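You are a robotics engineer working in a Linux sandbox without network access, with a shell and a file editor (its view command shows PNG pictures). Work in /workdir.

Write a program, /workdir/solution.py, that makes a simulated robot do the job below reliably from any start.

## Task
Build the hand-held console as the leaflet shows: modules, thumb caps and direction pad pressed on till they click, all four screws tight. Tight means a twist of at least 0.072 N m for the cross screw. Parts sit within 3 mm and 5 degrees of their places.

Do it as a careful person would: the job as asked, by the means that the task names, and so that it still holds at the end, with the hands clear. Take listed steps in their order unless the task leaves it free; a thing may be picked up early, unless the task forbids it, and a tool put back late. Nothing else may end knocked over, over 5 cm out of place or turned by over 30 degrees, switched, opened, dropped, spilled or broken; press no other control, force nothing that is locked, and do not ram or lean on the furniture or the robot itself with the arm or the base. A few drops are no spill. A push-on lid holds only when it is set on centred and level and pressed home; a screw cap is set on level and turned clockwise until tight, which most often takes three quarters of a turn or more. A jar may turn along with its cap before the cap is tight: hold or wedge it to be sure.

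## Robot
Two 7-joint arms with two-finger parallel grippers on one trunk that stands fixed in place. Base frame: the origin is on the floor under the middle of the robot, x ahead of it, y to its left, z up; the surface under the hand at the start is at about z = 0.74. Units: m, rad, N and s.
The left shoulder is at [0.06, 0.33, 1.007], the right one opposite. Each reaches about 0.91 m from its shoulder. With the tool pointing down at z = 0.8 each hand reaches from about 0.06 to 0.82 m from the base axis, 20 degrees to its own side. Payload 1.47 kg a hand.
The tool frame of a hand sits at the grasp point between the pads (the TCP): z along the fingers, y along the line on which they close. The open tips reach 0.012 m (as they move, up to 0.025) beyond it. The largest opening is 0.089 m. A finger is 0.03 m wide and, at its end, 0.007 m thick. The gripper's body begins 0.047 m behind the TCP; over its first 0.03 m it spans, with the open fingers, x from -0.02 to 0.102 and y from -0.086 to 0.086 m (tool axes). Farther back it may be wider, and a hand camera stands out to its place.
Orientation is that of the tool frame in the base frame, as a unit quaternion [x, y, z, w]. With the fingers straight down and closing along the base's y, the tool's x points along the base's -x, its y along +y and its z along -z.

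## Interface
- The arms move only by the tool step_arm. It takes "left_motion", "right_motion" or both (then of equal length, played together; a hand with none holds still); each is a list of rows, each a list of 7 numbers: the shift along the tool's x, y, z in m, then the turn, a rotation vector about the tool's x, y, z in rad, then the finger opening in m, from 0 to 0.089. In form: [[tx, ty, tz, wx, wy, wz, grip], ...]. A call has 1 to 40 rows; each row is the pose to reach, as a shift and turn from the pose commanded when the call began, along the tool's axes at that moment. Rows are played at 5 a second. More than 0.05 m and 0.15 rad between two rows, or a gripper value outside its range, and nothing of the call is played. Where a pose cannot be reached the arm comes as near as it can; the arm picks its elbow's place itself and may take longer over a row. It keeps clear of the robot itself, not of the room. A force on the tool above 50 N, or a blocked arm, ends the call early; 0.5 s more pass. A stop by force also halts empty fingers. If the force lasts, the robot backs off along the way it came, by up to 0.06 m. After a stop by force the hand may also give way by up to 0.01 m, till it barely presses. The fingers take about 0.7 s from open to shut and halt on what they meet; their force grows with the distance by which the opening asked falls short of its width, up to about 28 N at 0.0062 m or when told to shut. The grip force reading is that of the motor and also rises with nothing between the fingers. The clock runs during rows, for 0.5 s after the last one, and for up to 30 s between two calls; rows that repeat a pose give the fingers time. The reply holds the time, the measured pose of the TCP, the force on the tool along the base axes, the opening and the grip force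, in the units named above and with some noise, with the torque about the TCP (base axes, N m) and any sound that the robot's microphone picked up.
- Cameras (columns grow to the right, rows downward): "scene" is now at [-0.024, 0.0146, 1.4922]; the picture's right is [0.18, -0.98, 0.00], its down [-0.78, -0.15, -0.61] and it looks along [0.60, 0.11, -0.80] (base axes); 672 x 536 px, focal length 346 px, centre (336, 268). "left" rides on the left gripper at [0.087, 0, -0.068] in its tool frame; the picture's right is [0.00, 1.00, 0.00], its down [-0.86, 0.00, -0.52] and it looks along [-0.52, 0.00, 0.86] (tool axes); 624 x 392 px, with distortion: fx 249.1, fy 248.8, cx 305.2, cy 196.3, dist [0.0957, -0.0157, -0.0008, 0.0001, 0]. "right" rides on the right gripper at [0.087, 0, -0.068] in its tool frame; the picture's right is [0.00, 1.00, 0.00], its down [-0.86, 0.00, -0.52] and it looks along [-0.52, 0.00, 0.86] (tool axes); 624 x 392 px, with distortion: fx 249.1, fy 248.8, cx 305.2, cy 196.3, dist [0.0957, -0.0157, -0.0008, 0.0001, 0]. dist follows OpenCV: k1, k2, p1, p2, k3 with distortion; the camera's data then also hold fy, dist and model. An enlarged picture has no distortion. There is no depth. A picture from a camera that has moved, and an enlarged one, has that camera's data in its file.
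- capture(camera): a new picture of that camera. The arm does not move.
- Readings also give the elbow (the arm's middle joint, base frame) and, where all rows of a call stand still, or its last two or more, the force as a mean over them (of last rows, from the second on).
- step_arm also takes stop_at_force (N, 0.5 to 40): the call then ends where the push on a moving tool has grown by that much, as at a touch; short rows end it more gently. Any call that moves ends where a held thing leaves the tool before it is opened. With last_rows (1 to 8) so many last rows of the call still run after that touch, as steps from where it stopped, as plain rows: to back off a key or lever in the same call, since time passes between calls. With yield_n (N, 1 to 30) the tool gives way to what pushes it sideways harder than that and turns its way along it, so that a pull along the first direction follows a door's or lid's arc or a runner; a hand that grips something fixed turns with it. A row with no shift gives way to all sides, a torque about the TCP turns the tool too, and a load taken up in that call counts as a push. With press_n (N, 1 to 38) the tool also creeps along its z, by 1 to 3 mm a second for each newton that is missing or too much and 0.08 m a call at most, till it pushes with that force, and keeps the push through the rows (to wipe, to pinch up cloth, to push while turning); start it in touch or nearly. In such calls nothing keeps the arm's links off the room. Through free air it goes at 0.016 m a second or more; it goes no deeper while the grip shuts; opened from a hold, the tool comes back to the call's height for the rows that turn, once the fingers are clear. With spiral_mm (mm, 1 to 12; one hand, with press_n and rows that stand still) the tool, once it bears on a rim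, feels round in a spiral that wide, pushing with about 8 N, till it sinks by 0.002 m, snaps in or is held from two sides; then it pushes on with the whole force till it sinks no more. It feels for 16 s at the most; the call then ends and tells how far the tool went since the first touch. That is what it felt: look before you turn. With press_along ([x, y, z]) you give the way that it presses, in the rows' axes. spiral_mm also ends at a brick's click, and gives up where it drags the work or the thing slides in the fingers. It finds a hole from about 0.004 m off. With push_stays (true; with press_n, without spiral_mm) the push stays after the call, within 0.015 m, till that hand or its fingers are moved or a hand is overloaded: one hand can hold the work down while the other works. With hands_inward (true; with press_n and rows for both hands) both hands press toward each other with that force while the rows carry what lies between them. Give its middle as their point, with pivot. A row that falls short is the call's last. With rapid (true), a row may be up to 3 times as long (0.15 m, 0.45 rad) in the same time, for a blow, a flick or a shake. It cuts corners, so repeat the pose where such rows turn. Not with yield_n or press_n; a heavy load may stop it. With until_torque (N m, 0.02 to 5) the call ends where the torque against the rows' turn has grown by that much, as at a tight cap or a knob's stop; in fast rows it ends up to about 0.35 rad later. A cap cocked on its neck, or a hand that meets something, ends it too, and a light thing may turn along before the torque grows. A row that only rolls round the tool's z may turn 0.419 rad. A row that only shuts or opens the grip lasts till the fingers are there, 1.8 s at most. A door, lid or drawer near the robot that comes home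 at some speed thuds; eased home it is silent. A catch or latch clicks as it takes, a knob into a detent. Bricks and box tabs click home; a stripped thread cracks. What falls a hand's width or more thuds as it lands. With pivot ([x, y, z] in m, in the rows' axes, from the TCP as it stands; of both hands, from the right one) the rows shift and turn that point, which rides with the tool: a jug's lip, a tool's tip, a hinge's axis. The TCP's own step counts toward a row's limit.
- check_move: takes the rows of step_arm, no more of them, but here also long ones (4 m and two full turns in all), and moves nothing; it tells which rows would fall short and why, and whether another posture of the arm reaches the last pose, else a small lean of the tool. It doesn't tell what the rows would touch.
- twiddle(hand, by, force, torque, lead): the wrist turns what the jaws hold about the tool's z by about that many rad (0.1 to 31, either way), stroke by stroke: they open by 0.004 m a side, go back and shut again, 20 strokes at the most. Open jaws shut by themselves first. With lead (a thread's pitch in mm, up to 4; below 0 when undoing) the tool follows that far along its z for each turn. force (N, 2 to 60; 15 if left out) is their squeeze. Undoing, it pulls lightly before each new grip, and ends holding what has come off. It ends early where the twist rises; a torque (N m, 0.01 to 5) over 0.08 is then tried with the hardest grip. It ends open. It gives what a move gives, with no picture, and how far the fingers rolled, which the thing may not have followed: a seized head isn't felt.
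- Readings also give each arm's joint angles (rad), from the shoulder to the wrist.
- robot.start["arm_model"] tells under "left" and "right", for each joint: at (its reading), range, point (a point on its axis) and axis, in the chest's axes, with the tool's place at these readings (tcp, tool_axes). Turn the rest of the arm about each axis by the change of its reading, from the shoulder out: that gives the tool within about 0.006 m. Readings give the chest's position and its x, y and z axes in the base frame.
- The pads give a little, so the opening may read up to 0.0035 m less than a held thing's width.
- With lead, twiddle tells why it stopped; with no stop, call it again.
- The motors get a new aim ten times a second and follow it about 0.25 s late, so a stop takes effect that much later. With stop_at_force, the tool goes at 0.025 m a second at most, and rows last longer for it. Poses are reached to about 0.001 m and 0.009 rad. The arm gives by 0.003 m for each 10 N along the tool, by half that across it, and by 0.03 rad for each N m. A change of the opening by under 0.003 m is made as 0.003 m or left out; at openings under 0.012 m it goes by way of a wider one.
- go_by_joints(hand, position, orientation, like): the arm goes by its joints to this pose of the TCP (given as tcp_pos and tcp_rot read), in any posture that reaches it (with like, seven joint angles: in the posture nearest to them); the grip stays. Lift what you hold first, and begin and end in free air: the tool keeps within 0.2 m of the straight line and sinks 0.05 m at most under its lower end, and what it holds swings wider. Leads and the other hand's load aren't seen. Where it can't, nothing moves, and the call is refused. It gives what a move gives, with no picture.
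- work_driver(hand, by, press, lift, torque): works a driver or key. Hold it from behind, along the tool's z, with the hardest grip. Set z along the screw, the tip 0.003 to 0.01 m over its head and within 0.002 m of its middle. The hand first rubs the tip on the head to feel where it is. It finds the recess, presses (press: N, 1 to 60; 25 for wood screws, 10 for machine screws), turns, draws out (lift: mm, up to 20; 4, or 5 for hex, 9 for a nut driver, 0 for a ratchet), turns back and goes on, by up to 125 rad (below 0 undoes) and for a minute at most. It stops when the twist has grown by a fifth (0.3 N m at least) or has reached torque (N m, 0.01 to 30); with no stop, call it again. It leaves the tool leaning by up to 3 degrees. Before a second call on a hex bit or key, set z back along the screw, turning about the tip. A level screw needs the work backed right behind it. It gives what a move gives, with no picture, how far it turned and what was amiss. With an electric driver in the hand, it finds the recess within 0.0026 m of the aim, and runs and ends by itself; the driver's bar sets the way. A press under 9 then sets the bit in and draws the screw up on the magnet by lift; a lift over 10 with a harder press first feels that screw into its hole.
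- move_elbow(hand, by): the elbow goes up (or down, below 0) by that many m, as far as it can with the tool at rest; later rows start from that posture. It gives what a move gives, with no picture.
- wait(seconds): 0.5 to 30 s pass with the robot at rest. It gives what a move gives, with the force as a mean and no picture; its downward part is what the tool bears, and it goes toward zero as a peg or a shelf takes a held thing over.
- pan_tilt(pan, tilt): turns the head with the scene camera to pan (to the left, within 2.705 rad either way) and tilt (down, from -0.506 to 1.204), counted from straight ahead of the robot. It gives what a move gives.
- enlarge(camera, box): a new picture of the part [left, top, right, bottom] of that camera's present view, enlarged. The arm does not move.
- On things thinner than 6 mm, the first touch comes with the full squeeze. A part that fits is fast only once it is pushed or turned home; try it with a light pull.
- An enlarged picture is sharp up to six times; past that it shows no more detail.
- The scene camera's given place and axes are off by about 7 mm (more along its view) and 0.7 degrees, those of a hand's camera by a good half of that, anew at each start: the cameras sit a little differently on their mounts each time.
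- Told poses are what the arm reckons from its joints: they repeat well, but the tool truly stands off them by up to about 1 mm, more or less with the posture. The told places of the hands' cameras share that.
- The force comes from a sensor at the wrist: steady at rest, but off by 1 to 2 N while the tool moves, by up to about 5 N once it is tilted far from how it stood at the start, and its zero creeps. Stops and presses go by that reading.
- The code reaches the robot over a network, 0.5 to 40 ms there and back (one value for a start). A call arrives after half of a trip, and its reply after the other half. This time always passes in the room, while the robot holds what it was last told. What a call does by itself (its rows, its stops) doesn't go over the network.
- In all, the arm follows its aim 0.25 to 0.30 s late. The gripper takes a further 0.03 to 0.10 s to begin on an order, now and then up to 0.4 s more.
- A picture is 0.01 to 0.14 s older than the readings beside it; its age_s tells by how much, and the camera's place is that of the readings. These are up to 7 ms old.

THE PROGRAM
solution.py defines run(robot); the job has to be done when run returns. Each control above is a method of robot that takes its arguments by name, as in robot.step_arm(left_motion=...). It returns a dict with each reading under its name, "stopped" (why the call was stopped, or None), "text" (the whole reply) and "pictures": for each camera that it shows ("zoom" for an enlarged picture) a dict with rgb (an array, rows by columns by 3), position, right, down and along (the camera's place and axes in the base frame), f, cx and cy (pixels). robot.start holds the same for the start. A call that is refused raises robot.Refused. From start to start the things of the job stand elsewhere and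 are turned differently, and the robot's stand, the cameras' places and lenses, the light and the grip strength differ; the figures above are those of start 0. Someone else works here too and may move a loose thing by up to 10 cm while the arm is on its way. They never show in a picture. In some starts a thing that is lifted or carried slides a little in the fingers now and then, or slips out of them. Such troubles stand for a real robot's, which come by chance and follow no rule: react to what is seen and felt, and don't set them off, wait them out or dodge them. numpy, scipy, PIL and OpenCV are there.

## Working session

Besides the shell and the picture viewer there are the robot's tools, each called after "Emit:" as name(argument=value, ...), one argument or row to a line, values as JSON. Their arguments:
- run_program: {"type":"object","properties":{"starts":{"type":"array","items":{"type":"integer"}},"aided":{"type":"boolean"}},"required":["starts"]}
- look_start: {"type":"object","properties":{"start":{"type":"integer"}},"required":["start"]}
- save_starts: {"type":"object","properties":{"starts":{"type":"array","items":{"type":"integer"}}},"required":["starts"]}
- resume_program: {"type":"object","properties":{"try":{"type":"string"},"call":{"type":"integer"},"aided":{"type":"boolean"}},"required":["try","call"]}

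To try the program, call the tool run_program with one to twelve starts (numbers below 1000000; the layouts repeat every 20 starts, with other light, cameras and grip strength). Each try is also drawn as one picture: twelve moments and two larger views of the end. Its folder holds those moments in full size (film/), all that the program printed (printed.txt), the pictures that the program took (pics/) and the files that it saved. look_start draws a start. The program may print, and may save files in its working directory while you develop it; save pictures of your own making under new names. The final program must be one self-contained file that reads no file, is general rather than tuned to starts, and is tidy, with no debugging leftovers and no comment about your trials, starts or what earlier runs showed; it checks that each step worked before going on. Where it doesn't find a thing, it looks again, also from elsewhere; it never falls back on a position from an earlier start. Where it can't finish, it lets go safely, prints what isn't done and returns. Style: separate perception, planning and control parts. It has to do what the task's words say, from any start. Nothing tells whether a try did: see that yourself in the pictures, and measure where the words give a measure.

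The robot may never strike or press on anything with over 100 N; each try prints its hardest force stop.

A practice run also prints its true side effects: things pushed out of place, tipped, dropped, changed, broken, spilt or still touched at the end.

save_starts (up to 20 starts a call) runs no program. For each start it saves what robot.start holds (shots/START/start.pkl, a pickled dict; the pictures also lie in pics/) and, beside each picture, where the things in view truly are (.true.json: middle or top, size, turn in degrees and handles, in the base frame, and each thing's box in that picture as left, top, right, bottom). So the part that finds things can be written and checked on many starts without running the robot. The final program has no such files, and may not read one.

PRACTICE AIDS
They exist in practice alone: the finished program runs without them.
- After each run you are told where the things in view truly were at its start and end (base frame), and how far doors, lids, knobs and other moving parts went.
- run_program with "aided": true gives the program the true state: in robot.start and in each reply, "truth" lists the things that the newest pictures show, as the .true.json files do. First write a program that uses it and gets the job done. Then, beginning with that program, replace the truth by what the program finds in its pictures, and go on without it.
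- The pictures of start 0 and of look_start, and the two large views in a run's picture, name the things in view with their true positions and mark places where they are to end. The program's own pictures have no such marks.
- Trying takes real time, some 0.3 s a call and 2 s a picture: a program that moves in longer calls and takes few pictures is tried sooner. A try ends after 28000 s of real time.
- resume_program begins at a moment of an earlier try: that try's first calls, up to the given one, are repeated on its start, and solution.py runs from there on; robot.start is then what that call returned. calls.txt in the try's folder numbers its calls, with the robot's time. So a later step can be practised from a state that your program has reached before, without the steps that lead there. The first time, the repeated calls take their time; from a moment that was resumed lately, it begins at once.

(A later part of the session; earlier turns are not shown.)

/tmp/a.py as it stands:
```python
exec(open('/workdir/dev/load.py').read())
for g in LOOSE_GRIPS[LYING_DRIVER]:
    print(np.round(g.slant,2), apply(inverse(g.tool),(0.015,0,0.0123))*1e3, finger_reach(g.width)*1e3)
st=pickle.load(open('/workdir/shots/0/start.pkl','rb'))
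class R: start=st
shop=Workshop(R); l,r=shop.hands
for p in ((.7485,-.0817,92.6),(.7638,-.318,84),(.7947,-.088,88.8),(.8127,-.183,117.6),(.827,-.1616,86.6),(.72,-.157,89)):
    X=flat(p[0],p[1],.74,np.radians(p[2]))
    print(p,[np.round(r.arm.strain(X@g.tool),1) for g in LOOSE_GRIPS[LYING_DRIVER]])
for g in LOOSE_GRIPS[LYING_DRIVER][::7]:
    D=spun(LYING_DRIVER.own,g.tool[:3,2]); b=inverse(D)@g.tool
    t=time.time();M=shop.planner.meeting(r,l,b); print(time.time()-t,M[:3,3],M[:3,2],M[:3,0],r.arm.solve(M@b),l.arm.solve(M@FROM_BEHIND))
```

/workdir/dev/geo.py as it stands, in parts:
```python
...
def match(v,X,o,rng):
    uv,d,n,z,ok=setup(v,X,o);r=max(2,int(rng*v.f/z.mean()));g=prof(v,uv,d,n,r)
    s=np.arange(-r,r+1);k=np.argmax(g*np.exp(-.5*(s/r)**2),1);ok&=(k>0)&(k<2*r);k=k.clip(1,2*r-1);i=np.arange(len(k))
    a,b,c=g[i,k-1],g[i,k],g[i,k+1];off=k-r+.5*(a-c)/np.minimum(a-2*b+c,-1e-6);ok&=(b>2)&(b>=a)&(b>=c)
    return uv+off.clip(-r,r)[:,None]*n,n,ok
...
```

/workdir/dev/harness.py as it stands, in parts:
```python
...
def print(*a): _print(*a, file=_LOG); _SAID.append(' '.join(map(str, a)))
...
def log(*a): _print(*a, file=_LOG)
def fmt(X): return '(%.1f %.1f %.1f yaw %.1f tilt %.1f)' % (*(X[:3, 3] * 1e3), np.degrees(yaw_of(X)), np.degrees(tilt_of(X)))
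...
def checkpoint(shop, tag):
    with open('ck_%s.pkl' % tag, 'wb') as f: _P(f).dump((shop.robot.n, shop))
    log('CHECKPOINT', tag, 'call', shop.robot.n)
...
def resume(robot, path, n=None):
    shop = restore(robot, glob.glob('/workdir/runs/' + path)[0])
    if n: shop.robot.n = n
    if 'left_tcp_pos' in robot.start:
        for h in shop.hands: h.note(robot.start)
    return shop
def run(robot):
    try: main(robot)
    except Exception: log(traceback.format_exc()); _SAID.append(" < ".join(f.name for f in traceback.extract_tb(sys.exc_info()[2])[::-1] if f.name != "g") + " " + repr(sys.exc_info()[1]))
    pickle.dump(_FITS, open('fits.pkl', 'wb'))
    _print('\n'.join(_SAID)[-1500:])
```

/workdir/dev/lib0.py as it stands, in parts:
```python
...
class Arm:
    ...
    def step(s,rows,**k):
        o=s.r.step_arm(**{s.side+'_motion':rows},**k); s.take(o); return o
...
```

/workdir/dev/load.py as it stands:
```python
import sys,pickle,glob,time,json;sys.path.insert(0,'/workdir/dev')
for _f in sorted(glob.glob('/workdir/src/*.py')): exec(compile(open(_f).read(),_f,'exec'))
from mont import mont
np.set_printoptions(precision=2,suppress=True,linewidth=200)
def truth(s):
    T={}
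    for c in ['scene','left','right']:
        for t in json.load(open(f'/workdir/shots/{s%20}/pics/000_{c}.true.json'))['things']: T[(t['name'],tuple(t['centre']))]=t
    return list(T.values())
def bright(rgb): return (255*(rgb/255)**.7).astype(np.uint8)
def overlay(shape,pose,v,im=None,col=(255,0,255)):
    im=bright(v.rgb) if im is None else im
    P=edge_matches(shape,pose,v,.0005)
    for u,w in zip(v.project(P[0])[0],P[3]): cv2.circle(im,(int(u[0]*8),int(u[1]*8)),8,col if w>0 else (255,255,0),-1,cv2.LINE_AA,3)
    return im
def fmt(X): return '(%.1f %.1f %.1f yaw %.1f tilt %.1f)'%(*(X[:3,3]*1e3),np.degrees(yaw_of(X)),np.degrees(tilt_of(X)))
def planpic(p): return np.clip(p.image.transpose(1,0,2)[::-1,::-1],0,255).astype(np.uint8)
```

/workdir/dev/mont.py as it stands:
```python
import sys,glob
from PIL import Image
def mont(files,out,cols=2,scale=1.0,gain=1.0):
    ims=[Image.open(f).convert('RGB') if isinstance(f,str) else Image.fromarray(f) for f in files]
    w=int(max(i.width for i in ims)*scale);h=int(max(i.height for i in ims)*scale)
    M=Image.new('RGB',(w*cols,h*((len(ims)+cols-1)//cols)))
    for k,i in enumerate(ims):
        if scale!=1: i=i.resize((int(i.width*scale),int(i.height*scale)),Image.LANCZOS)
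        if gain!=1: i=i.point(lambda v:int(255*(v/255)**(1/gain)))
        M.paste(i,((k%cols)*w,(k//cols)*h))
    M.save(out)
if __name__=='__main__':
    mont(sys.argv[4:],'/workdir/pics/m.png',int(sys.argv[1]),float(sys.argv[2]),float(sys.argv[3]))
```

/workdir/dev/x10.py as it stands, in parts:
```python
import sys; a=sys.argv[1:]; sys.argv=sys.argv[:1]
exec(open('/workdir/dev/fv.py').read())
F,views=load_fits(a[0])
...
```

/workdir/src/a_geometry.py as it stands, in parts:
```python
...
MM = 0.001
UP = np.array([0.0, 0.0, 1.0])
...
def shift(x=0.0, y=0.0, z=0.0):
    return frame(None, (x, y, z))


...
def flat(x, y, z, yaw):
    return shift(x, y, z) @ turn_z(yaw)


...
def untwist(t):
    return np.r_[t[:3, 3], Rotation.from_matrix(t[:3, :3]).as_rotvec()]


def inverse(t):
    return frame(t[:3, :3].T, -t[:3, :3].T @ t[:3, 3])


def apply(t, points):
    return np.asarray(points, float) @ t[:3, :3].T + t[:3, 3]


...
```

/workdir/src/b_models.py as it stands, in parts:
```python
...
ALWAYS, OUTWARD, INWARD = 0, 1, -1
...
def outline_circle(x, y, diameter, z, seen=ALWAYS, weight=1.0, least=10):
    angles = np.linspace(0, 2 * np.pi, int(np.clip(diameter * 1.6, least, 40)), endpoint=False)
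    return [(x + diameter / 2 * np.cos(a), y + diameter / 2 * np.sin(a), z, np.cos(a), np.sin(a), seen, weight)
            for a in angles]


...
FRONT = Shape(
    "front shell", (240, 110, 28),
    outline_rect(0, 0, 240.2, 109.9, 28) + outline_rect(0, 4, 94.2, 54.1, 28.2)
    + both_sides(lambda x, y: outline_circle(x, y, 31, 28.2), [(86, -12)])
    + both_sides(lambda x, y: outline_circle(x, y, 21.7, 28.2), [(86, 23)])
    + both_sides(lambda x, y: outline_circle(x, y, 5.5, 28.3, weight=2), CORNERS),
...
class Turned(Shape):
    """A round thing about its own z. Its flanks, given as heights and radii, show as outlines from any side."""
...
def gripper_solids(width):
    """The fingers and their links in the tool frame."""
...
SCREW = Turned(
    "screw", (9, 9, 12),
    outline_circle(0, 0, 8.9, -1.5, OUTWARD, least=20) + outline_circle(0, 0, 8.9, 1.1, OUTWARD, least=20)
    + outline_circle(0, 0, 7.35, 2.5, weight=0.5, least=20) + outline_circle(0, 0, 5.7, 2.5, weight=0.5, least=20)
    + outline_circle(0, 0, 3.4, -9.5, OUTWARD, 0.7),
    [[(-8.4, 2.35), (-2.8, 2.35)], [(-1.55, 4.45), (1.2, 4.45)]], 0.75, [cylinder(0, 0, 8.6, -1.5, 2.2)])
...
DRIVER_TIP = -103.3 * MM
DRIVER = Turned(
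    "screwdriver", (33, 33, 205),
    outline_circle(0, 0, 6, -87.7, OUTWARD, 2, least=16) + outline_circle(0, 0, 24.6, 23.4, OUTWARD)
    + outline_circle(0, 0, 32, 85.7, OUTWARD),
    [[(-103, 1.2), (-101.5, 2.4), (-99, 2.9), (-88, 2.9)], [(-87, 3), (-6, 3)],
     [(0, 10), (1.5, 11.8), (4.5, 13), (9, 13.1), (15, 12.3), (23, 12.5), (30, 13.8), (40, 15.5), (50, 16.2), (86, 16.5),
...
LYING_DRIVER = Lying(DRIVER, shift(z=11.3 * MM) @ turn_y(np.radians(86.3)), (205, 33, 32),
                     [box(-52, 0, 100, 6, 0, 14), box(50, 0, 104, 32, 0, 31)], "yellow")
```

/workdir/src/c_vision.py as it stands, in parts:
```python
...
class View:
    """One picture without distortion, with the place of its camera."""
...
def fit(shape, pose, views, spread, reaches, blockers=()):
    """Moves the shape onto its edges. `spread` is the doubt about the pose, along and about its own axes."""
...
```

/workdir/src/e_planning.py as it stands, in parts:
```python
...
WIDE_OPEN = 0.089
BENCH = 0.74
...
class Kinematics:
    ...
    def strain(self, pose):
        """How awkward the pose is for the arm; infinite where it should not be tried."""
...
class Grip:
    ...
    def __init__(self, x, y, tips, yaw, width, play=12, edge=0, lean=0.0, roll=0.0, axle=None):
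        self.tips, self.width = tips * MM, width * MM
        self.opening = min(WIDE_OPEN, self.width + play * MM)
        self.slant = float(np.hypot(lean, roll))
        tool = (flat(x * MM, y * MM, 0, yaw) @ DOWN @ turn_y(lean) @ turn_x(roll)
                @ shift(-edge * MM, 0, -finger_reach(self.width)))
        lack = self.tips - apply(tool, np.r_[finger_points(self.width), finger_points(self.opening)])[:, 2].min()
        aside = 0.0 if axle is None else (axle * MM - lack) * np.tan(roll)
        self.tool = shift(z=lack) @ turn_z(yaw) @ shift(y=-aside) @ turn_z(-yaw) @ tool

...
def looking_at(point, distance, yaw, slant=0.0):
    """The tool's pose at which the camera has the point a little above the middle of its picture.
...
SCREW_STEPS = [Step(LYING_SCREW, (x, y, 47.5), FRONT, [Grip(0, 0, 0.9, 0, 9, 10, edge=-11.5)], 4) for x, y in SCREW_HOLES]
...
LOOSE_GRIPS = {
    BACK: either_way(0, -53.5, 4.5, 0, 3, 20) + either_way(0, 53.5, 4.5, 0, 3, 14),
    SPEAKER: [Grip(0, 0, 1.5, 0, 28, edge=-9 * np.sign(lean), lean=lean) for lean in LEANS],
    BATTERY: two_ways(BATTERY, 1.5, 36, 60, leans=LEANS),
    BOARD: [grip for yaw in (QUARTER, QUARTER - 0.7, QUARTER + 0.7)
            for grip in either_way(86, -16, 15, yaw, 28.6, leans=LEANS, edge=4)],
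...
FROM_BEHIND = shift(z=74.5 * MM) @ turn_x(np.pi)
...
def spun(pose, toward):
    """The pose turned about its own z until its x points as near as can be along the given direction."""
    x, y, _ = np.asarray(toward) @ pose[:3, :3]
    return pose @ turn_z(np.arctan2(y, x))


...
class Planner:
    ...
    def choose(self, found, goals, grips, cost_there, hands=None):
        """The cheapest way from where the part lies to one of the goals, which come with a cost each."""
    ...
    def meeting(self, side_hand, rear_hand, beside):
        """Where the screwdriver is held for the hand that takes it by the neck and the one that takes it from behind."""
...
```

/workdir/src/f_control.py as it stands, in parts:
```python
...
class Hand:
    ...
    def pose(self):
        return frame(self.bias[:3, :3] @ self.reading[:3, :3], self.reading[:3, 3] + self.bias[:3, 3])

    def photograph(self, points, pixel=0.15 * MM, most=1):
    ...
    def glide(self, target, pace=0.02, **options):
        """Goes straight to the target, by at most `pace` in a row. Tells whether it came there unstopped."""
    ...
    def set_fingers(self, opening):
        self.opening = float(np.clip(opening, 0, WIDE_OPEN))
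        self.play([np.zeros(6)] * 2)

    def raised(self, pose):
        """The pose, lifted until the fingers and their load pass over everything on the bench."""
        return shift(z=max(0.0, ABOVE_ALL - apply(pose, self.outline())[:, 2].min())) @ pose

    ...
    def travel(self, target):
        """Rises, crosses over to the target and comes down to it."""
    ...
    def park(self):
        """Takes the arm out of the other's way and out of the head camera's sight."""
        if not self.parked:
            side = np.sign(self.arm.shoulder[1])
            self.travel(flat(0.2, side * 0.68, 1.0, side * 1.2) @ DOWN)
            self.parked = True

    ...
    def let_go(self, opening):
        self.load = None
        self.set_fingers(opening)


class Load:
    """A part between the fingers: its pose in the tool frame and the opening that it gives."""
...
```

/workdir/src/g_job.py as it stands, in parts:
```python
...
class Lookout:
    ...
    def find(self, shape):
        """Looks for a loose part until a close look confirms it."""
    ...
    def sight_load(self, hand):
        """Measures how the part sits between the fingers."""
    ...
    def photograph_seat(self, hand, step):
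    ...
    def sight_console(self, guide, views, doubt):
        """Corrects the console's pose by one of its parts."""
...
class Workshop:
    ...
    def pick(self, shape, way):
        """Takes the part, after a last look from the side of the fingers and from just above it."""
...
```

```bash
cd /workdir; sed -i 's/shift(y=-aside)/shift(y=aside)/' src/e_planning.py; python3 /tmp/a.py | head -5; cat > dev/m10.py <<'E'
def sight_driver(hand, pose, covers, doubt):
    views = hand.photograph(apply(pose, [(x, y, z) for x in (-0.02, 0.02) for y in (-0.02, 0.02) for z in (-0.107, 0.105)]), 0.15 * MM, 3)
    for v in views: v.covers += covers
    return fit(DRIVER, pose, views, [doubt] * 3 + [doubt / 0.1] * 2 + [1e-4], np.geomspace(doubt, 0.6 * MM, 6))
def main(robot):
    shop = resume(robot, '027*/ck_seen.pkl'); L = shop.lookout; P = shop.planner
    left, right = shop.hands
    L.last_seen[LYING_DRIVER] = flat(0.72, -0.157, BENCH, 1.57)
    found = L.find(LYING_DRIVER)
    way = P.choose(found, [(0, None)], LOOSE_GRIPS[LYING_DRIVER], lambda *a: 0, [right])
    shop.pick(LYING_DRIVER, way)
    right.set_fingers(0)
    L.sight_load(right)
    checkpoint(shop, 'picked')
    own = right.load.hold @ LYING_DRIVER.own
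    beside = inverse(spun(own, UP))
    M = P.meeting(right, left, beside)
    right.travel(M @ beside)
    L.sight_load(right)
    D = spun(right.pose @ right.load.hold @ LYING_DRIVER.own, right.pose[:3, 2])
    print(fmt(D))
    left.opening = 0.06
    left.travel(D @ FROM_BEHIND @ shift(z=-0.1)); left.set_fingers(0.06)
    covers = [(gripper_solids(right.width), right.pose)]
    r = sight_driver(left, D, covers, 0.004); print(untwist(inverse(D) @ r.pose) * 1e3, r.quality)
    left.glide(r.pose @ FROM_BEHIND @ shift(z=-0.06), 0.01)
    r = sight_driver(left, r.pose, covers, 0.002); print(untwist(inverse(D) @ r.pose) * 1e3, r.quality)
    left.glide(r.pose @ FROM_BEHIND, 0.005, stop_at_force=4)
    r = sight_driver(left, r.pose, covers, 0.002); print(untwist(inverse(D) @ r.pose) * 1e3, r.quality)
    checkpoint(shop, 'round')
    left.set_fingers(0)
    left.load = Load(LYING_DRIVER, inverse(left.pose) @ r.pose @ inverse(LYING_DRIVER.own), left.width)
    right.let_go(0.05)
    right.glide(right.pose @ shift(z=-0.07), 0.01)
    r = sight_driver(left, r.pose, [], 0.003); print(untwist(FROM_BEHIND @ inverse(inverse(r.pose) @ left.pose)) * 1e3, apply(inverse(left.pose) @ r.pose, (0, 0, DRIVER_TIP)) * 1e3, r.quality)
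    left.load.hold = inverse(left.pose) @ r.pose @ inverse(LYING_DRIVER.own)
    right.park()
    checkpoint(shop, 'behind')
E
./mk m10
```

```text
0.0 [ 0.    0.   14.52] 24.815599969351794
0.15 [ 0.   -0.   17.15] 24.815599969351794
0.15 [ 0.    0.   17.15] 24.815599969351794
0.27 [ 0.   -0.   19.67] 24.815599969351794
0.27 [ 0.    0.   19.67] 24.815599969351794
```

Emit:
resume_program(
  try="027_start0",
  call=635,
)

```text
start 0: the program ran to its end; ended at 926 s after 48 calls; force stops 0; side effects: hand driver is still touched; picture: runs/028_start0/film.png
truly, at the start (base frame, m): beige back shell middle [0.573, 0.107, 0.76], turned -92.0 degrees; silver flat battery middle [0.385, -0.046, 0.745], turned 127.0 degrees; green main board middle [0.687, 0.122, 0.77], turned -90.0 degrees; black screen middle [0.632, 0.345, 0.757], turned -59.0 degrees; teal front shell middle [0.445, 0.411, 0.754], turned -63.0 degrees; round speaker middle [0.665, -0.201, 0.744], turned 134.0 degrees; round speaker middle [0.461, -0.31, 0.744], turned 36.0 degrees; blue processor module middle [0.424, 0.12, 0.747], turned -41.0 degrees; red amplifier module middle [0.542, -0.322, 0.747], turned -96.0 degrees; black thumb cap middle [0.591, -0.218, 0.748], turned -160.0 degrees; black thumb cap middle [0.413, -0.238, 0.748], turned -40.0 degrees; orange direction pad middle [0.518, -0.083, 0.747], turned 12.0 degrees; cross screw middle [0.656, -0.18, 0.744], turned 110.0 degrees; cross screw middle [0.765, -0.036, 0.744], turned -73.0 degrees; cross screw middle [0.606, -0.064, 0.744], turned 72.0 degrees; screw block middle [0.654, -0.085, 0.747], turned -90.0 degrees
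truly, at the end (base frame, m): beige back shell middle [0.569, 0.108, 0.76], turned -93.0 degrees; green main board middle [0.572, 0.108, 0.769], turned -93.0 degrees; black screen middle [0.573, 0.108, 0.774], turned -93.0 degrees; teal front shell middle [0.568, 0.108, 0.769], turned -93.0 degrees; blue processor module middle [0.574, 0.132, 0.763], turned -93.0 degrees; black thumb cap middle [0.591, -0.218, 0.748], turned -160.0 degrees; black thumb cap middle [0.413, -0.238, 0.748], turned -40.0 degrees; orange direction pad middle [0.518, -0.083, 0.747], turned 12.0 degrees; cross screw middle [0.606, -0.064, 0.744], turned 72.0 degrees; cross screwdriver middle [0.403, 0.067, 0.934], turned -90.0 degrees; board trestle middle [0.687, 0.122, 0.747], turned -90.0 degrees; screw block middle [0.654, -0.085, 0.747], turned -90.0 degrees; panel trestle middle [0.514, -0.787, 0.755], turned -90.0 degrees
(400.7 70.8 931.0 yaw 90.2 tilt 50.1)
[-1.14 -2.7  -0.83 -2.04 -6.16 -0.  ] 0.7875931951570214
[-1.27 -2.62 -1.2  -2.76 -5.79 -0.  ] 0.7048304140567779
[ -1.44  -2.43  -2.58  -2.75 -13.96   0.01] 0.6871289644348487
[ -0.36   0.56  -1.26   2.53 -16.04  -2.02] [  1.3   -0.82 179.05] 0.6712654160128699
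```

```bash
cd /workdir; cut -c1-230 runs/028_start0/log.txt | grep -v '^  #.* swing' | tail -52; python3 - <<'E'
import re,subprocess
ns=[]
for l in open('/workdir/runs/028_start0/log.txt'):
    m=re.match(r'\s+(held_fit|fit) screwdriver \[([\d, ]+)\]',l)
    if m: ns+=m.group(2).replace(',',' ').split()
print(ns); subprocess.run(['python3','dev/fv.py','028']+ns[-12:])
E
```

```text
> find screwdriver [28s]
> inspect screwdriver (720.0 -157.0 740.0 yaw 90.0 tilt 0.0)  [28s]
  #636 t879 r0.7 go_b r [ 0.12  0.37  0.05  2.22 -0.13 -0.13  0.16]  p [ 661.  -209.6  863.1] F [ 0.9  0.4 -0.8] M [-30.  10. -10.] w88.4 g0  
  #637 t880 r0.4 go_b r [ 0.25  0.36  0.01  1.9  -0.02  0.5   0.02]  p [ 666.7 -169.8  900.7] F [ 0.7 -0.1 -0.1] M [10. 70. 10.] w88.4 g0  
    recognise screwdriver [638, 639] (718.5 -154.6 738.7 yaw 88.8 tilt 0.0) q0.87 s354 rating 0.87 moved 
    best_turn screwdriver [640, 641] (718.5 -154.5 739.1 yaw 88.9 tilt 0.0) q0.87 s273 rating 0.87 moved [0.17 0.03 0.36 0.   0.   2.17]
> pick screwdriver way 0.13 right w27 slant 0.00 [31s]
  #642 t884 r0.8 go_b r [ 0.2   0.86  0.03  1.17 -0.02  1.11 -1.33]  p [ 719.1 -188.6  829.6] F [-0.2 -0.2 -0.1] M [ 10. -20.   0.] w88.4 g0  
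  #643 t885 r0.4 step r 2x[ 0.  0.  0.  0.  0.  0. 39.]  p [ 719.1 -188.5  829.7] F [ 0.1 -0.5 -0.3] M [50. 20.  0.] w39.2 g0  
    track screwdriver [644, 645] (718.8 -154.9 739.4 yaw 88.8 tilt 0.0) q0.83 s140  moved [-0.39 -0.27  0.29  0.    0.   -2.27]
  #646 t888 r0.7 step r 2x[49.42 -0.49 -1.42  0.29 -1.43  3.55 39.  ]  p [ 718.5 -139.1  830.5] F [ 0.2 -0.5 -0.3] M [ 50.  30. -10.] w39.2 g0  
  #647 t889 r0.4 step r 3x[ 0.07  0.96 21.08  0.32  1.39  3.55 39.  ] {'stop_at_force': 5} p [ 720.2 -138.6  809.6] F [-0.2 -0.2 -0.3] M [ 20. -20. -10.] w39.2 g0  
    settle_fit screwdriver [644, 645, 648, 649] (718.8 -154.8 739.4 yaw 88.8 tilt 0.0) q0.76 s277  moved [ 0.03  0.01  0.06  0.    0.   -0.78]
    settle_fit screwdriver [648, 649] (718.7 -155.5 739.1 yaw 88.7 tilt 0.0) q0.79 s153  moved [-0.64  0.01 -0.32  0.    0.   -0.64]
  #650 t896 r1.9 step r 29x[-0.21 -0.43 42.05 -0.71 -1.17 -4.8  39.  ] {'stop_at_force': 3.5} p [ 719.6 -138.8  767.6] F [ 0.  -0.2 -0.2] M [0. 0. 0.] w39.2 g0  
  #651 t897 r0.5 step r 2x[ 0.  0.  0.  0.  0.  0. 19.]  p [ 719.6 -138.7  767.6] F [-0.1 -0.1  0. ] M [10. 20.  0.] w28.4 g23  
  #652 t898 r0.5 step r 3x[ 0.02  0.   -6.    0.    0.    0.   19.  ]  p [ 719.5 -138.7  773.8] F [ 0.4 -0.3 -1.6] M [ 20.  60. -20.] w28.4 g22  
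  #653 t899 r0.6 step r 5x[  0.16   0.04 -60.37   0.     0.     0.    19.  ]  p [ 719.8 -139.   834.3] F [ 0.1 -0.7 -1. ] M [90. 30.  0.] w28.4 g22  
  #654 t900 r0.4 step r 2x[0. 0. 0. 0. 0. 0. 0.]  p [ 719.8 -139.   834.2] F [ 0.2 -0.3 -1.1] M [ 40.  40. -10.] w28.4 g22  
    held_fit screwdriver [655, 656, 657] (719.3 -155.9 806.1 yaw 88.7 tilt 0.1) q0.77 s159  moved [-1.21  0.2   0.05  0.03  2.76  0.6 ]
CHECKPOINT picked call 657
  #658 t903 r1.1 go_b r [ 0.42  0.35  0.02  1.86  0.46  0.83 -1.51]  p [559.7 -31.6 894. ] F [ 0.   0.  -0.7] M [-10.  10. -30.] w28.4 g22  
  #659 t905 r0.9 go_b r [ 0.7  -0.01  0.06  2.25  0.85  0.61 -1.46]  p [401.   75.  953.5] F [-0.1  0.2 -0.8] M [-30. -40. -50.] w28.4 g22  
    held_fit screwdriver [660, 661, 662] (400.6 77.5 921.9 yaw 90.1 tilt 36.2) q0.71 s150  moved [ 0.71  0.02 -0.22 -0.05 -1.11 -0.91]
(400.7 70.8 931.0 yaw 90.2 tilt 50.1)
  #663 t908 r1.0 go_b l [-0.79 -0.67 -0.01  2.49  0.4   1.49  0.53]  p [ 299.4  442.1 1021.5] F [ 0.6 -1.3 -0.1] M [190. 110.   0.] w88.9 g0  
  #664 t910 r0.8 go_b l [-0.15 -0.41 -0.01  2.41  0.87  1.42  1.15]  p [ 399.9  204.7 1043.3] F [ 0.6 -0.7  0. ] M [120. 100. -90.] w88.9 g0  
  #665 t911 r0.4 step l 2x[ 0.  0.  0.  0.  0.  0. 60.]  p [ 399.8  204.7 1043. ] F [ 0.7 -0.8 -0.1] M [ 120.  100. -100.] w60.1 g0  
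    fit screwdriver [666, 667] (403.4 69.4 931.3 yaw 90.2 tilt 49.7) q0.79 s127  moved [-1.14 -2.7  -0.83 -2.04 -6.16 -0.  ]
[-1.14 -2.7  -0.83 -2.04 -6.16 -0.  ] 0.7875931951570214
  #668 t913 r0.6 step l 5x[-0.97  2.14 40.12 -4.38  6.21  2.31 60.  ]  p [ 401.4  173.4 1018.3] F [ 0.1 -1.   0. ] M [150.  50. -30.] w60.1 g0  
    fit screwdriver [669, 670, 671] (403.3 69.1 931.2 yaw 90.2 tilt 49.7) q0.70 s141  moved [-0.13  0.08 -0.37 -0.72  0.37  0.  ]
[-1.27 -2.62 -1.2  -2.76 -5.79 -0.  ] 0.7048304140567779
  #672 t916 r1.2 step l 13x[ 0.    0.69 60.68 -1.87 -2.13 -3.29 60.  ] {'stop_at_force': 4} p [402.2 126.9 978.1] F [ 0.8 -0.9 -0.2] M [ 130.  130. -120.] w60.1 g0  
    fit screwdriver [673, 674, 675] (403.1 67.9 930.4 yaw 90.2 tilt 49.3) q0.69 s122  moved [-0.17  0.19 -1.39  0.   -8.17  0.  ]
[ -1.44  -2.43  -2.58  -2.75 -13.96   0.01] 0.6871289644348487
CHECKPOINT round call 675
  #676 t918 r0.6 step l 2x[0. 0. 0. 0. 0. 0. 0.]  p [402.2 127.1 978.3] F [ 0.7 -1.4 -0.4] M [160. 170.  10.] w33.2 g28  
  #677 t919 r0.8 step r 2x[ 0.  0.  0.  0.  0.  0. 50.]  p [399.8  74.3 953.7] F [-0.2  0.1  0.3] M [-40. -40. -60.] w49.9 g0  
  #678 t921 r1.0 step r 7x[  0.   0. -70.   0.   0.   0.  50.]  p [ 400.3   32.5 1009.3] F [-0.1 -0.3  0. ] M [ 30. -30. -40.] w49.9 g0  
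    fit screwdriver [679, 680, 681] (403.2 67.5 930.2 yaw 90.2 tilt 49.1) q0.67 s121  moved [-0.11 -0.05 -0.41 -1.12 -3.45  0.  ]
[ -0.36   0.56  -1.26   2.53 -16.04  -2.02] [  1.3   -0.82 179.05] 0.6712654160128699
  #682 t923 r1.1 go_b r [-0.24 -1.07 -0.01  2.77  0.3   1.29 -0.55]  p [ 300.8 -323.8 1005.6] F [ 0.1 -0.2 -0.2] M [ 30. -10.   0.] w49.9 g0  
  #683 t926 r1.4 go_b r [-1.19 -0.34  0.01  2.28 -0.    1.19  0.02]  p [ 201.3 -679.  1000.8] F [-0.1 -0.3 -0.2] M [ 30. -10. -10.] w49.9 g0  
CHECKPOINT behind call 683
['655', '656', '657', '660', '661', '662', '666', '667', '669', '670', '671', '673', '674', '675', '679', '680', '681']
```

View /workdir/pics/m.png

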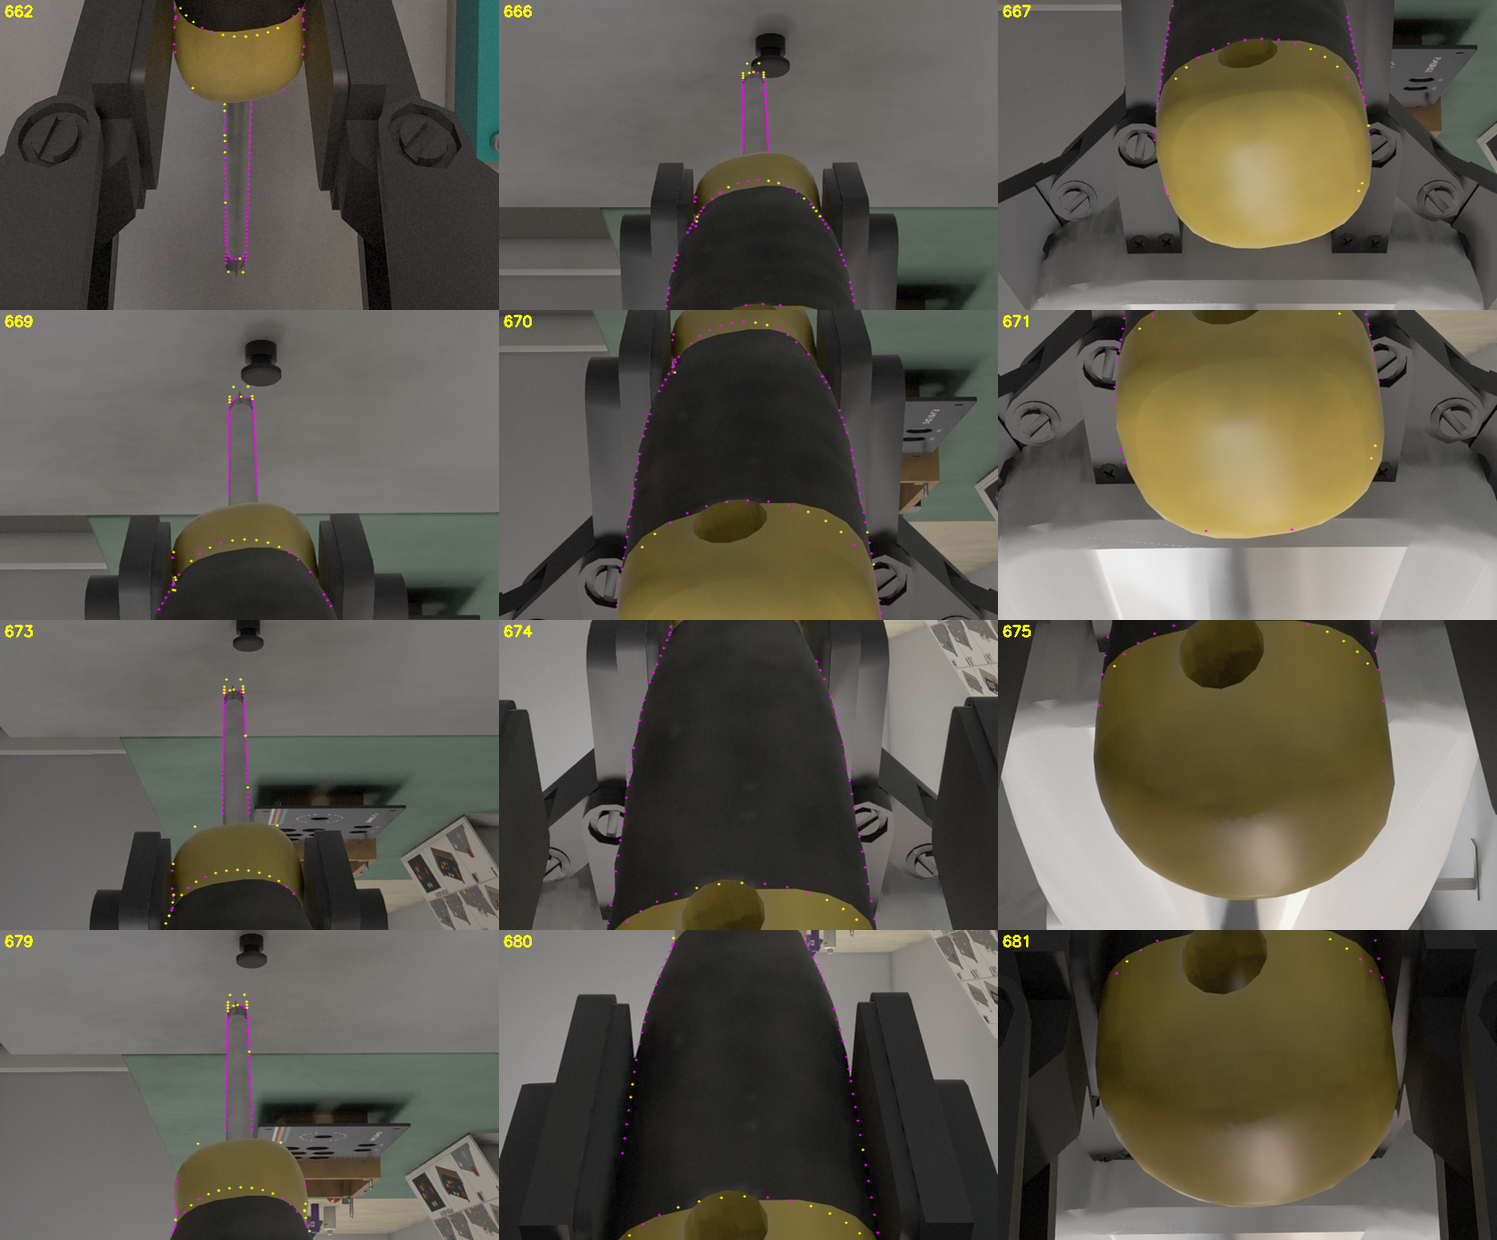

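```bash
cd /workdir; cat > dev/m11.py <<'E'
def main(robot):
    shop = resume(robot, '028*/ck_behind.pkl'); L = shop.lookout; P = shop.planner
    left, right = shop.hands; h = left; step = SCREW_STEPS[2]
    own = lambda: h.load.hold @ LYING_DRIVER.own
    def target(z, yaw=-0.3):
        head = apply(shop.console.pose, (*step.seat[:2, 3], z))
        return flat(*head, yaw) @ shift(z=-DRIVER_TIP) @ inverse(spun(own(), (1, 0, 0)))
    h.travel(target(0.075))
    views = L.photograph_seat(h, step); L.sight_console(FRONT, views, 0.008)
    h.travel(target(0.056))
    out = []
    tip = apply(h.pose @ own(), (0, 0, DRIVER_TIP))
    around = tip + np.array([(1, 1, 1), (-1, -1, -1)]) * 0.015
    out += [(v.picture, v.mount) for v in h.photograph(around, 0.05 * MM)]
    right.opening = WIDE_OPEN; right.set_fingers(WIDE_OPEN)
    for yaw in (0.6, 1.5):
        right.travel(right.raised(looking_at(tip, 0.27, yaw, -0.9)))
        out += [(v.picture, v.mount) for v in right.photograph(around, 0.05 * MM)]
    pickle.dump((out, h.pose, own(), shop.console.pose), open('tip.pkl', 'wb'))
    checkpoint(shop, 'aimed')
E
./mk m11
```

```text
(no output)
```

Emit:
resume_program(
  try="028_start0",
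  call=683,
)

```text
start 0: the program ran to its end; ended at 933 s after 7 calls; force stops 0; side effects: hand driver is still touched; picture: runs/029_start0/film.png
truly, at the start (base frame, m): beige back shell middle [0.573, 0.107, 0.76], turned -92.0 degrees; silver flat battery middle [0.385, -0.046, 0.745], turned 127.0 degrees; green main board middle [0.687, 0.122, 0.77], turned -90.0 degrees; black screen middle [0.632, 0.345, 0.757], turned -59.0 degrees; teal front shell middle [0.445, 0.411, 0.754], turned -63.0 degrees; round speaker middle [0.665, -0.201, 0.744], turned 134.0 degrees; round speaker middle [0.461, -0.31, 0.744], turned 36.0 degrees; blue processor module middle [0.424, 0.12, 0.747], turned -41.0 degrees; red amplifier module middle [0.542, -0.322, 0.747], turned -96.0 degrees; black thumb cap middle [0.591, -0.218, 0.748], turned -160.0 degrees; black thumb cap middle [0.413, -0.238, 0.748], turned -40.0 degrees; orange direction pad middle [0.518, -0.083, 0.747], turned 12.0 degrees; cross screw middle [0.656, -0.18, 0.744], turned 110.0 degrees; cross screw middle [0.765, -0.036, 0.744], turned -73.0 degrees; cross screw middle [0.606, -0.064, 0.744], turned 72.0 degrees; screw block middle [0.654, -0.085, 0.747], turned -90.0 degrees
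truly, at the end (base frame, m): beige back shell middle [0.569, 0.108, 0.76], turned -93.0 degrees; green main board middle [0.572, 0.108, 0.769], turned -93.0 degrees; black screen middle [0.573, 0.108, 0.774], turned -93.0 degrees; teal front shell middle [0.568, 0.108, 0.769], turned -93.0 degrees; round speaker middle [0.535, 0.051, 0.747], turned 34.0 degrees; blue processor module middle [0.574, 0.132, 0.763], turned -93.0 degrees; black thumb cap middle [0.591, -0.218, 0.748], turned -160.0 degrees; black thumb cap middle [0.413, -0.238, 0.748], turned -40.0 degrees; orange direction pad middle [0.518, -0.083, 0.747], turned 12.0 degrees; cross screw middle [0.518, 0.0, 0.781], turned -108.0 degrees; cross screw middle [0.606, -0.064, 0.744], turned 72.0 degrees; cross screwdriver middle [0.513, 0.0, 0.901], turned 161.0 degrees; screw block middle [0.654, -0.085, 0.747], turned -90.0 degrees; board trestle middle [0.687, 0.122, 0.747], turned -90.0 degrees; leaflet middle [0.883, 0.115, 0.873], turned -90.0 degrees; panel trestle middle [0.514, -0.787, 0.755], turned -90.0 degrees
course < swing < travel < main < run Setback('the arm does not reach there')
```

```bash
cd /workdir; python3 - <<'E'
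s=open('dev/m11.py').read()
s=s.replace('''    for yaw in (0.6, 1.5):
        right.travel(right.raised(looking_at(tip, 0.27, yaw, -0.9)))
''','''    for yaw, d, sl in ((np.pi + 1.2, 0.25, 1.0), (np.pi + 2.0, 0.25, 1.0), (np.pi + 0.6, 0.25, 1.0)):
        pose = right.raised(looking_at(tip, d, yaw, sl)); log(fmt(pose), right.arm.strain(pose))
        if right.arm.strain(pose) > 5: continue
        right.travel(pose)
''')
open('dev/m11.py','w').write(s)
E
./mk m11; grep -v '^>' runs/029_start0/log.txt | head -12 | cut -c1-200
```

```text
  #684 t929 r1.6 go_b l [0.6  0.32 0.02 1.56 0.   1.28 0.32]  p [517.    0.6 992.9] F [ 0.7 -0.5 -1.1] M [ 80. 110. -10.] w33.2 g28  
    track front shell [685, 686] (568.2 107.3 753.1 yaw -92.5 tilt 0.8) q0.86 s186  moved [  1.66   1.94   0.25 -13.62  -3.39  -7.39]
  #687 t930 r0.5 step l 1x[2.82 1.36 7.84 3.23 0.39 0.73 0.  ]  p [518.7  -0.4 985. ] F [ 1.  -0.6 -1.3] M [ 90. 170.   0.] w33.2 g28  
  #688 t931 r0.5 step l 1x[ 0.91  0.9   9.56  2.93 -1.59  0.73  0.  ] {'stop_at_force': 5} p [518.9  -2.2 975.5] F [ 1.2 -0.4 -0.9] M [ 70. 190.   0.] w33.2 g28  
  #690 t933 r0.9 step r 2x[ 0.  0.  0.  0.  0.  0. 89.]  p [ 200.5 -679.3 1000.7] F [-0.1 -0.5  0.1] M [ 50.   0. -10.] w88.9 g0  
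Traceback (most recent call last):
  File "solution.py", line 1924, in run
    try: main(robot)
         ~~~~^^^^^^^
  File "solution.py", line 1944, in main
    right.travel(right.raised(looking_at(tip, 0.27, yaw, -0.9)))
    ~~~~~~~~~~~~^^^^^^^^^^^^^^^^^^^^^^^^^^^^^^^^^^^^^^^^^^^^^^^^
```

Emit:
resume_program(
  try="028_start0",
  call=683,
)

```text
start 0: the program ran to its end; ended at 938 s after 12 calls; force stops 0; side effects: hand driver is still touched; picture: runs/030_start0/film.png
truly, at the start (base frame, m): beige back shell middle [0.573, 0.107, 0.76], turned -92.0 degrees; silver flat battery middle [0.385, -0.046, 0.745], turned 127.0 degrees; green main board middle [0.687, 0.122, 0.77], turned -90.0 degrees; black screen middle [0.632, 0.345, 0.757], turned -59.0 degrees; teal front shell middle [0.445, 0.411, 0.754], turned -63.0 degrees; round speaker middle [0.665, -0.201, 0.744], turned 134.0 degrees; round speaker middle [0.461, -0.31, 0.744], turned 36.0 degrees; blue processor module middle [0.424, 0.12, 0.747], turned -41.0 degrees; red amplifier module middle [0.542, -0.322, 0.747], turned -96.0 degrees; black thumb cap middle [0.591, -0.218, 0.748], turned -160.0 degrees; black thumb cap middle [0.413, -0.238, 0.748], turned -40.0 degrees; orange direction pad middle [0.518, -0.083, 0.747], turned 12.0 degrees; cross screw middle [0.656, -0.18, 0.744], turned 110.0 degrees; cross screw middle [0.765, -0.036, 0.744], turned -73.0 degrees; cross screw middle [0.606, -0.064, 0.744], turned 72.0 degrees; screw block middle [0.654, -0.085, 0.747], turned -90.0 degrees
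truly, at the end (base frame, m): beige back shell middle [0.569, 0.108, 0.76], turned -93.0 degrees; green main board middle [0.572, 0.108, 0.769], turned -93.0 degrees; black screen middle [0.573, 0.108, 0.774], turned -93.0 degrees; teal front shell middle [0.568, 0.108, 0.769], turned -93.0 degrees; round speaker middle [0.541, 0.167, 0.747], turned -169.0 degrees; round speaker middle [0.535, 0.051, 0.747], turned 34.0 degrees; black thumb cap middle [0.591, -0.218, 0.748], turned -160.0 degrees; black thumb cap middle [0.413, -0.238, 0.748], turned -40.0 degrees; orange direction pad middle [0.518, -0.083, 0.747], turned 12.0 degrees; cross screw middle [0.743, 0.201, 0.744], turned 170.0 degrees; cross screw middle [0.518, 0.0, 0.781], turned -108.0 degrees; cross screw middle [0.765, -0.036, 0.744], turned -73.0 degrees; cross screw middle [0.606, -0.064, 0.744], turned 72.0 degrees; cross screwdriver middle [0.513, 0.0, 0.9], turned 166.0 degrees; screw block middle [0.654, -0.085, 0.747], turned -90.0 degrees; board trestle middle [0.687, 0.122, 0.747], turned -90.0 degrees
```

```bash
cd /workdir; cat > /tmp/a.py <<'E'
exec(open('/workdir/dev/load.py').read())
out,H,own,C=pickle.load(open('/workdir/runs/030_start0/tip.pkl','rb'))
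V=[View(p,m) for p,m in out]
X=H@own;print(fmt(X),X[:3,2])
ims=[]
for v in V:
    im=overlay(DRIVER,X,v);im=overlay(SCREW,C@shift(.11065,-.04565,.0437),v,im,(0,255,0));ims.append(im)
mont(ims,'/workdir/pics/m.png',2,1.2)
E
python3 /tmp/a.py
```

```text
(517.6 -1.3 899.2 yaw -17.7 tilt 0.4) [0.01 0.   1.  ]
```

View /workdir/pics/m.png

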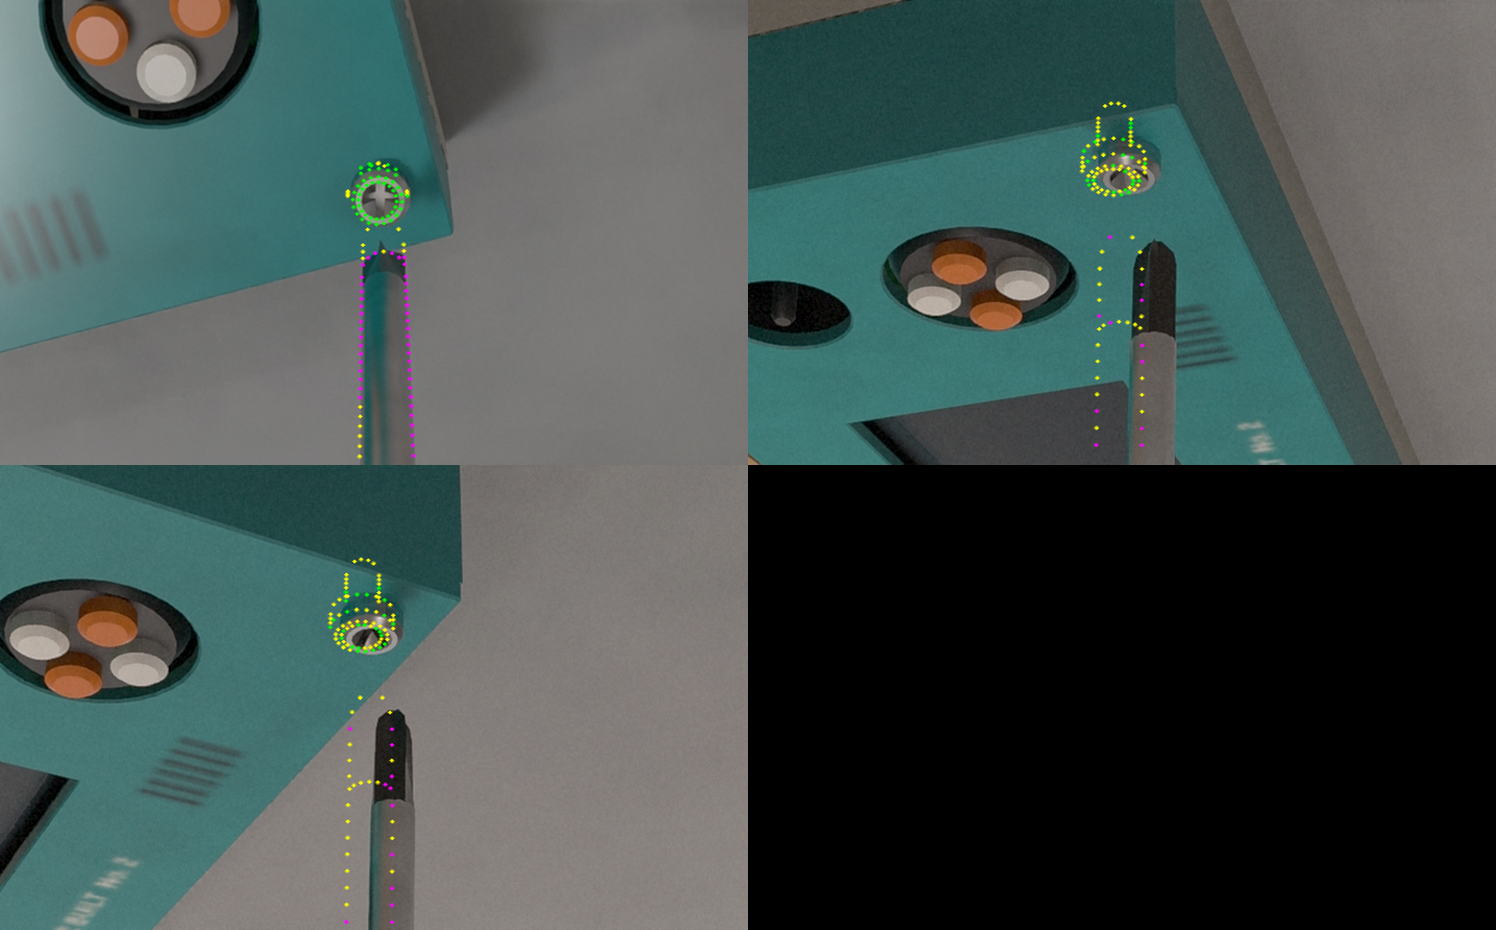

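```bash
cd /workdir; cat >> /tmp/a.py <<'E'
BIT=Turned('bit',(6,6,100),outline_circle(0,0,6,-87.7,OUTWARD,3,least=24),[[(-103,1.2),(-101.5,2.4),(-99,2.9),(-88,2.9)],[(-87,3),(-6,3)]],1.5,DRIVER.solids/([MM]*6+[1]))
R=np.array([2,1.5,1,.6,.4])*MM
r=fit(BIT,shift(-.005,0,.001)@X,V[1:],[.005]*3+[.05,.05,1e-4],R);print('right: tip',apply(r.pose,(0,0,DRIVER_TIP))*1e3,r.pose[:3,2]*1e3,r.quality)
s=fit(SCREW,shift(-.0015)@C@shift(.11065,-.04565,.0437),V[1:],[.003]*3+[.01,.01,1e-4],R);print('right: screw',s.pose[:3,3]*1e3,s.quality)
for dx in (0,-2,-3,-4,-6):
    r=fit(BIT,X@shift(dx*MM),V[:1],[.005,.002,.0003,.001,.02,1e-4],R[2:]);print('left: tip',apply(r.pose,(0,0,DRIVER_TIP))*1e3,r.quality)
print('left screw',apply(C,(.11065,-.04565,.0437))*1e3, 'tool',H[:3,3]*1e3,H[:3,2]*1e3)
E
python3 /tmp/a.py
```

```text
(517.6 -1.3 899.2 yaw -17.7 tilt 0.4) [0.01 0.   1.  ]
right: tip [512.57   0.33 797.41] [ 17.92  -4.83 999.83] 0.6921695288684633
right: screw [516.29  -0.29 783.62] 0.6750593497915176
left: tip [517.12  -1.74 795.9 ] 0.7027027027027027
left: tip [514.17  -0.88 795.92] 0.883495145631068
left: tip [514.19  -0.88 795.92] 0.883495145631068
left: tip [514.21  -0.89 795.92] 0.883495145631068
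left: tip [511.13   0.01 795.99] 0.7521046031381666
left screw [518.25  -1.18 784.02] tool [519.44  -1.96 974.98] [ -22.4     0.28 -999.75]
```

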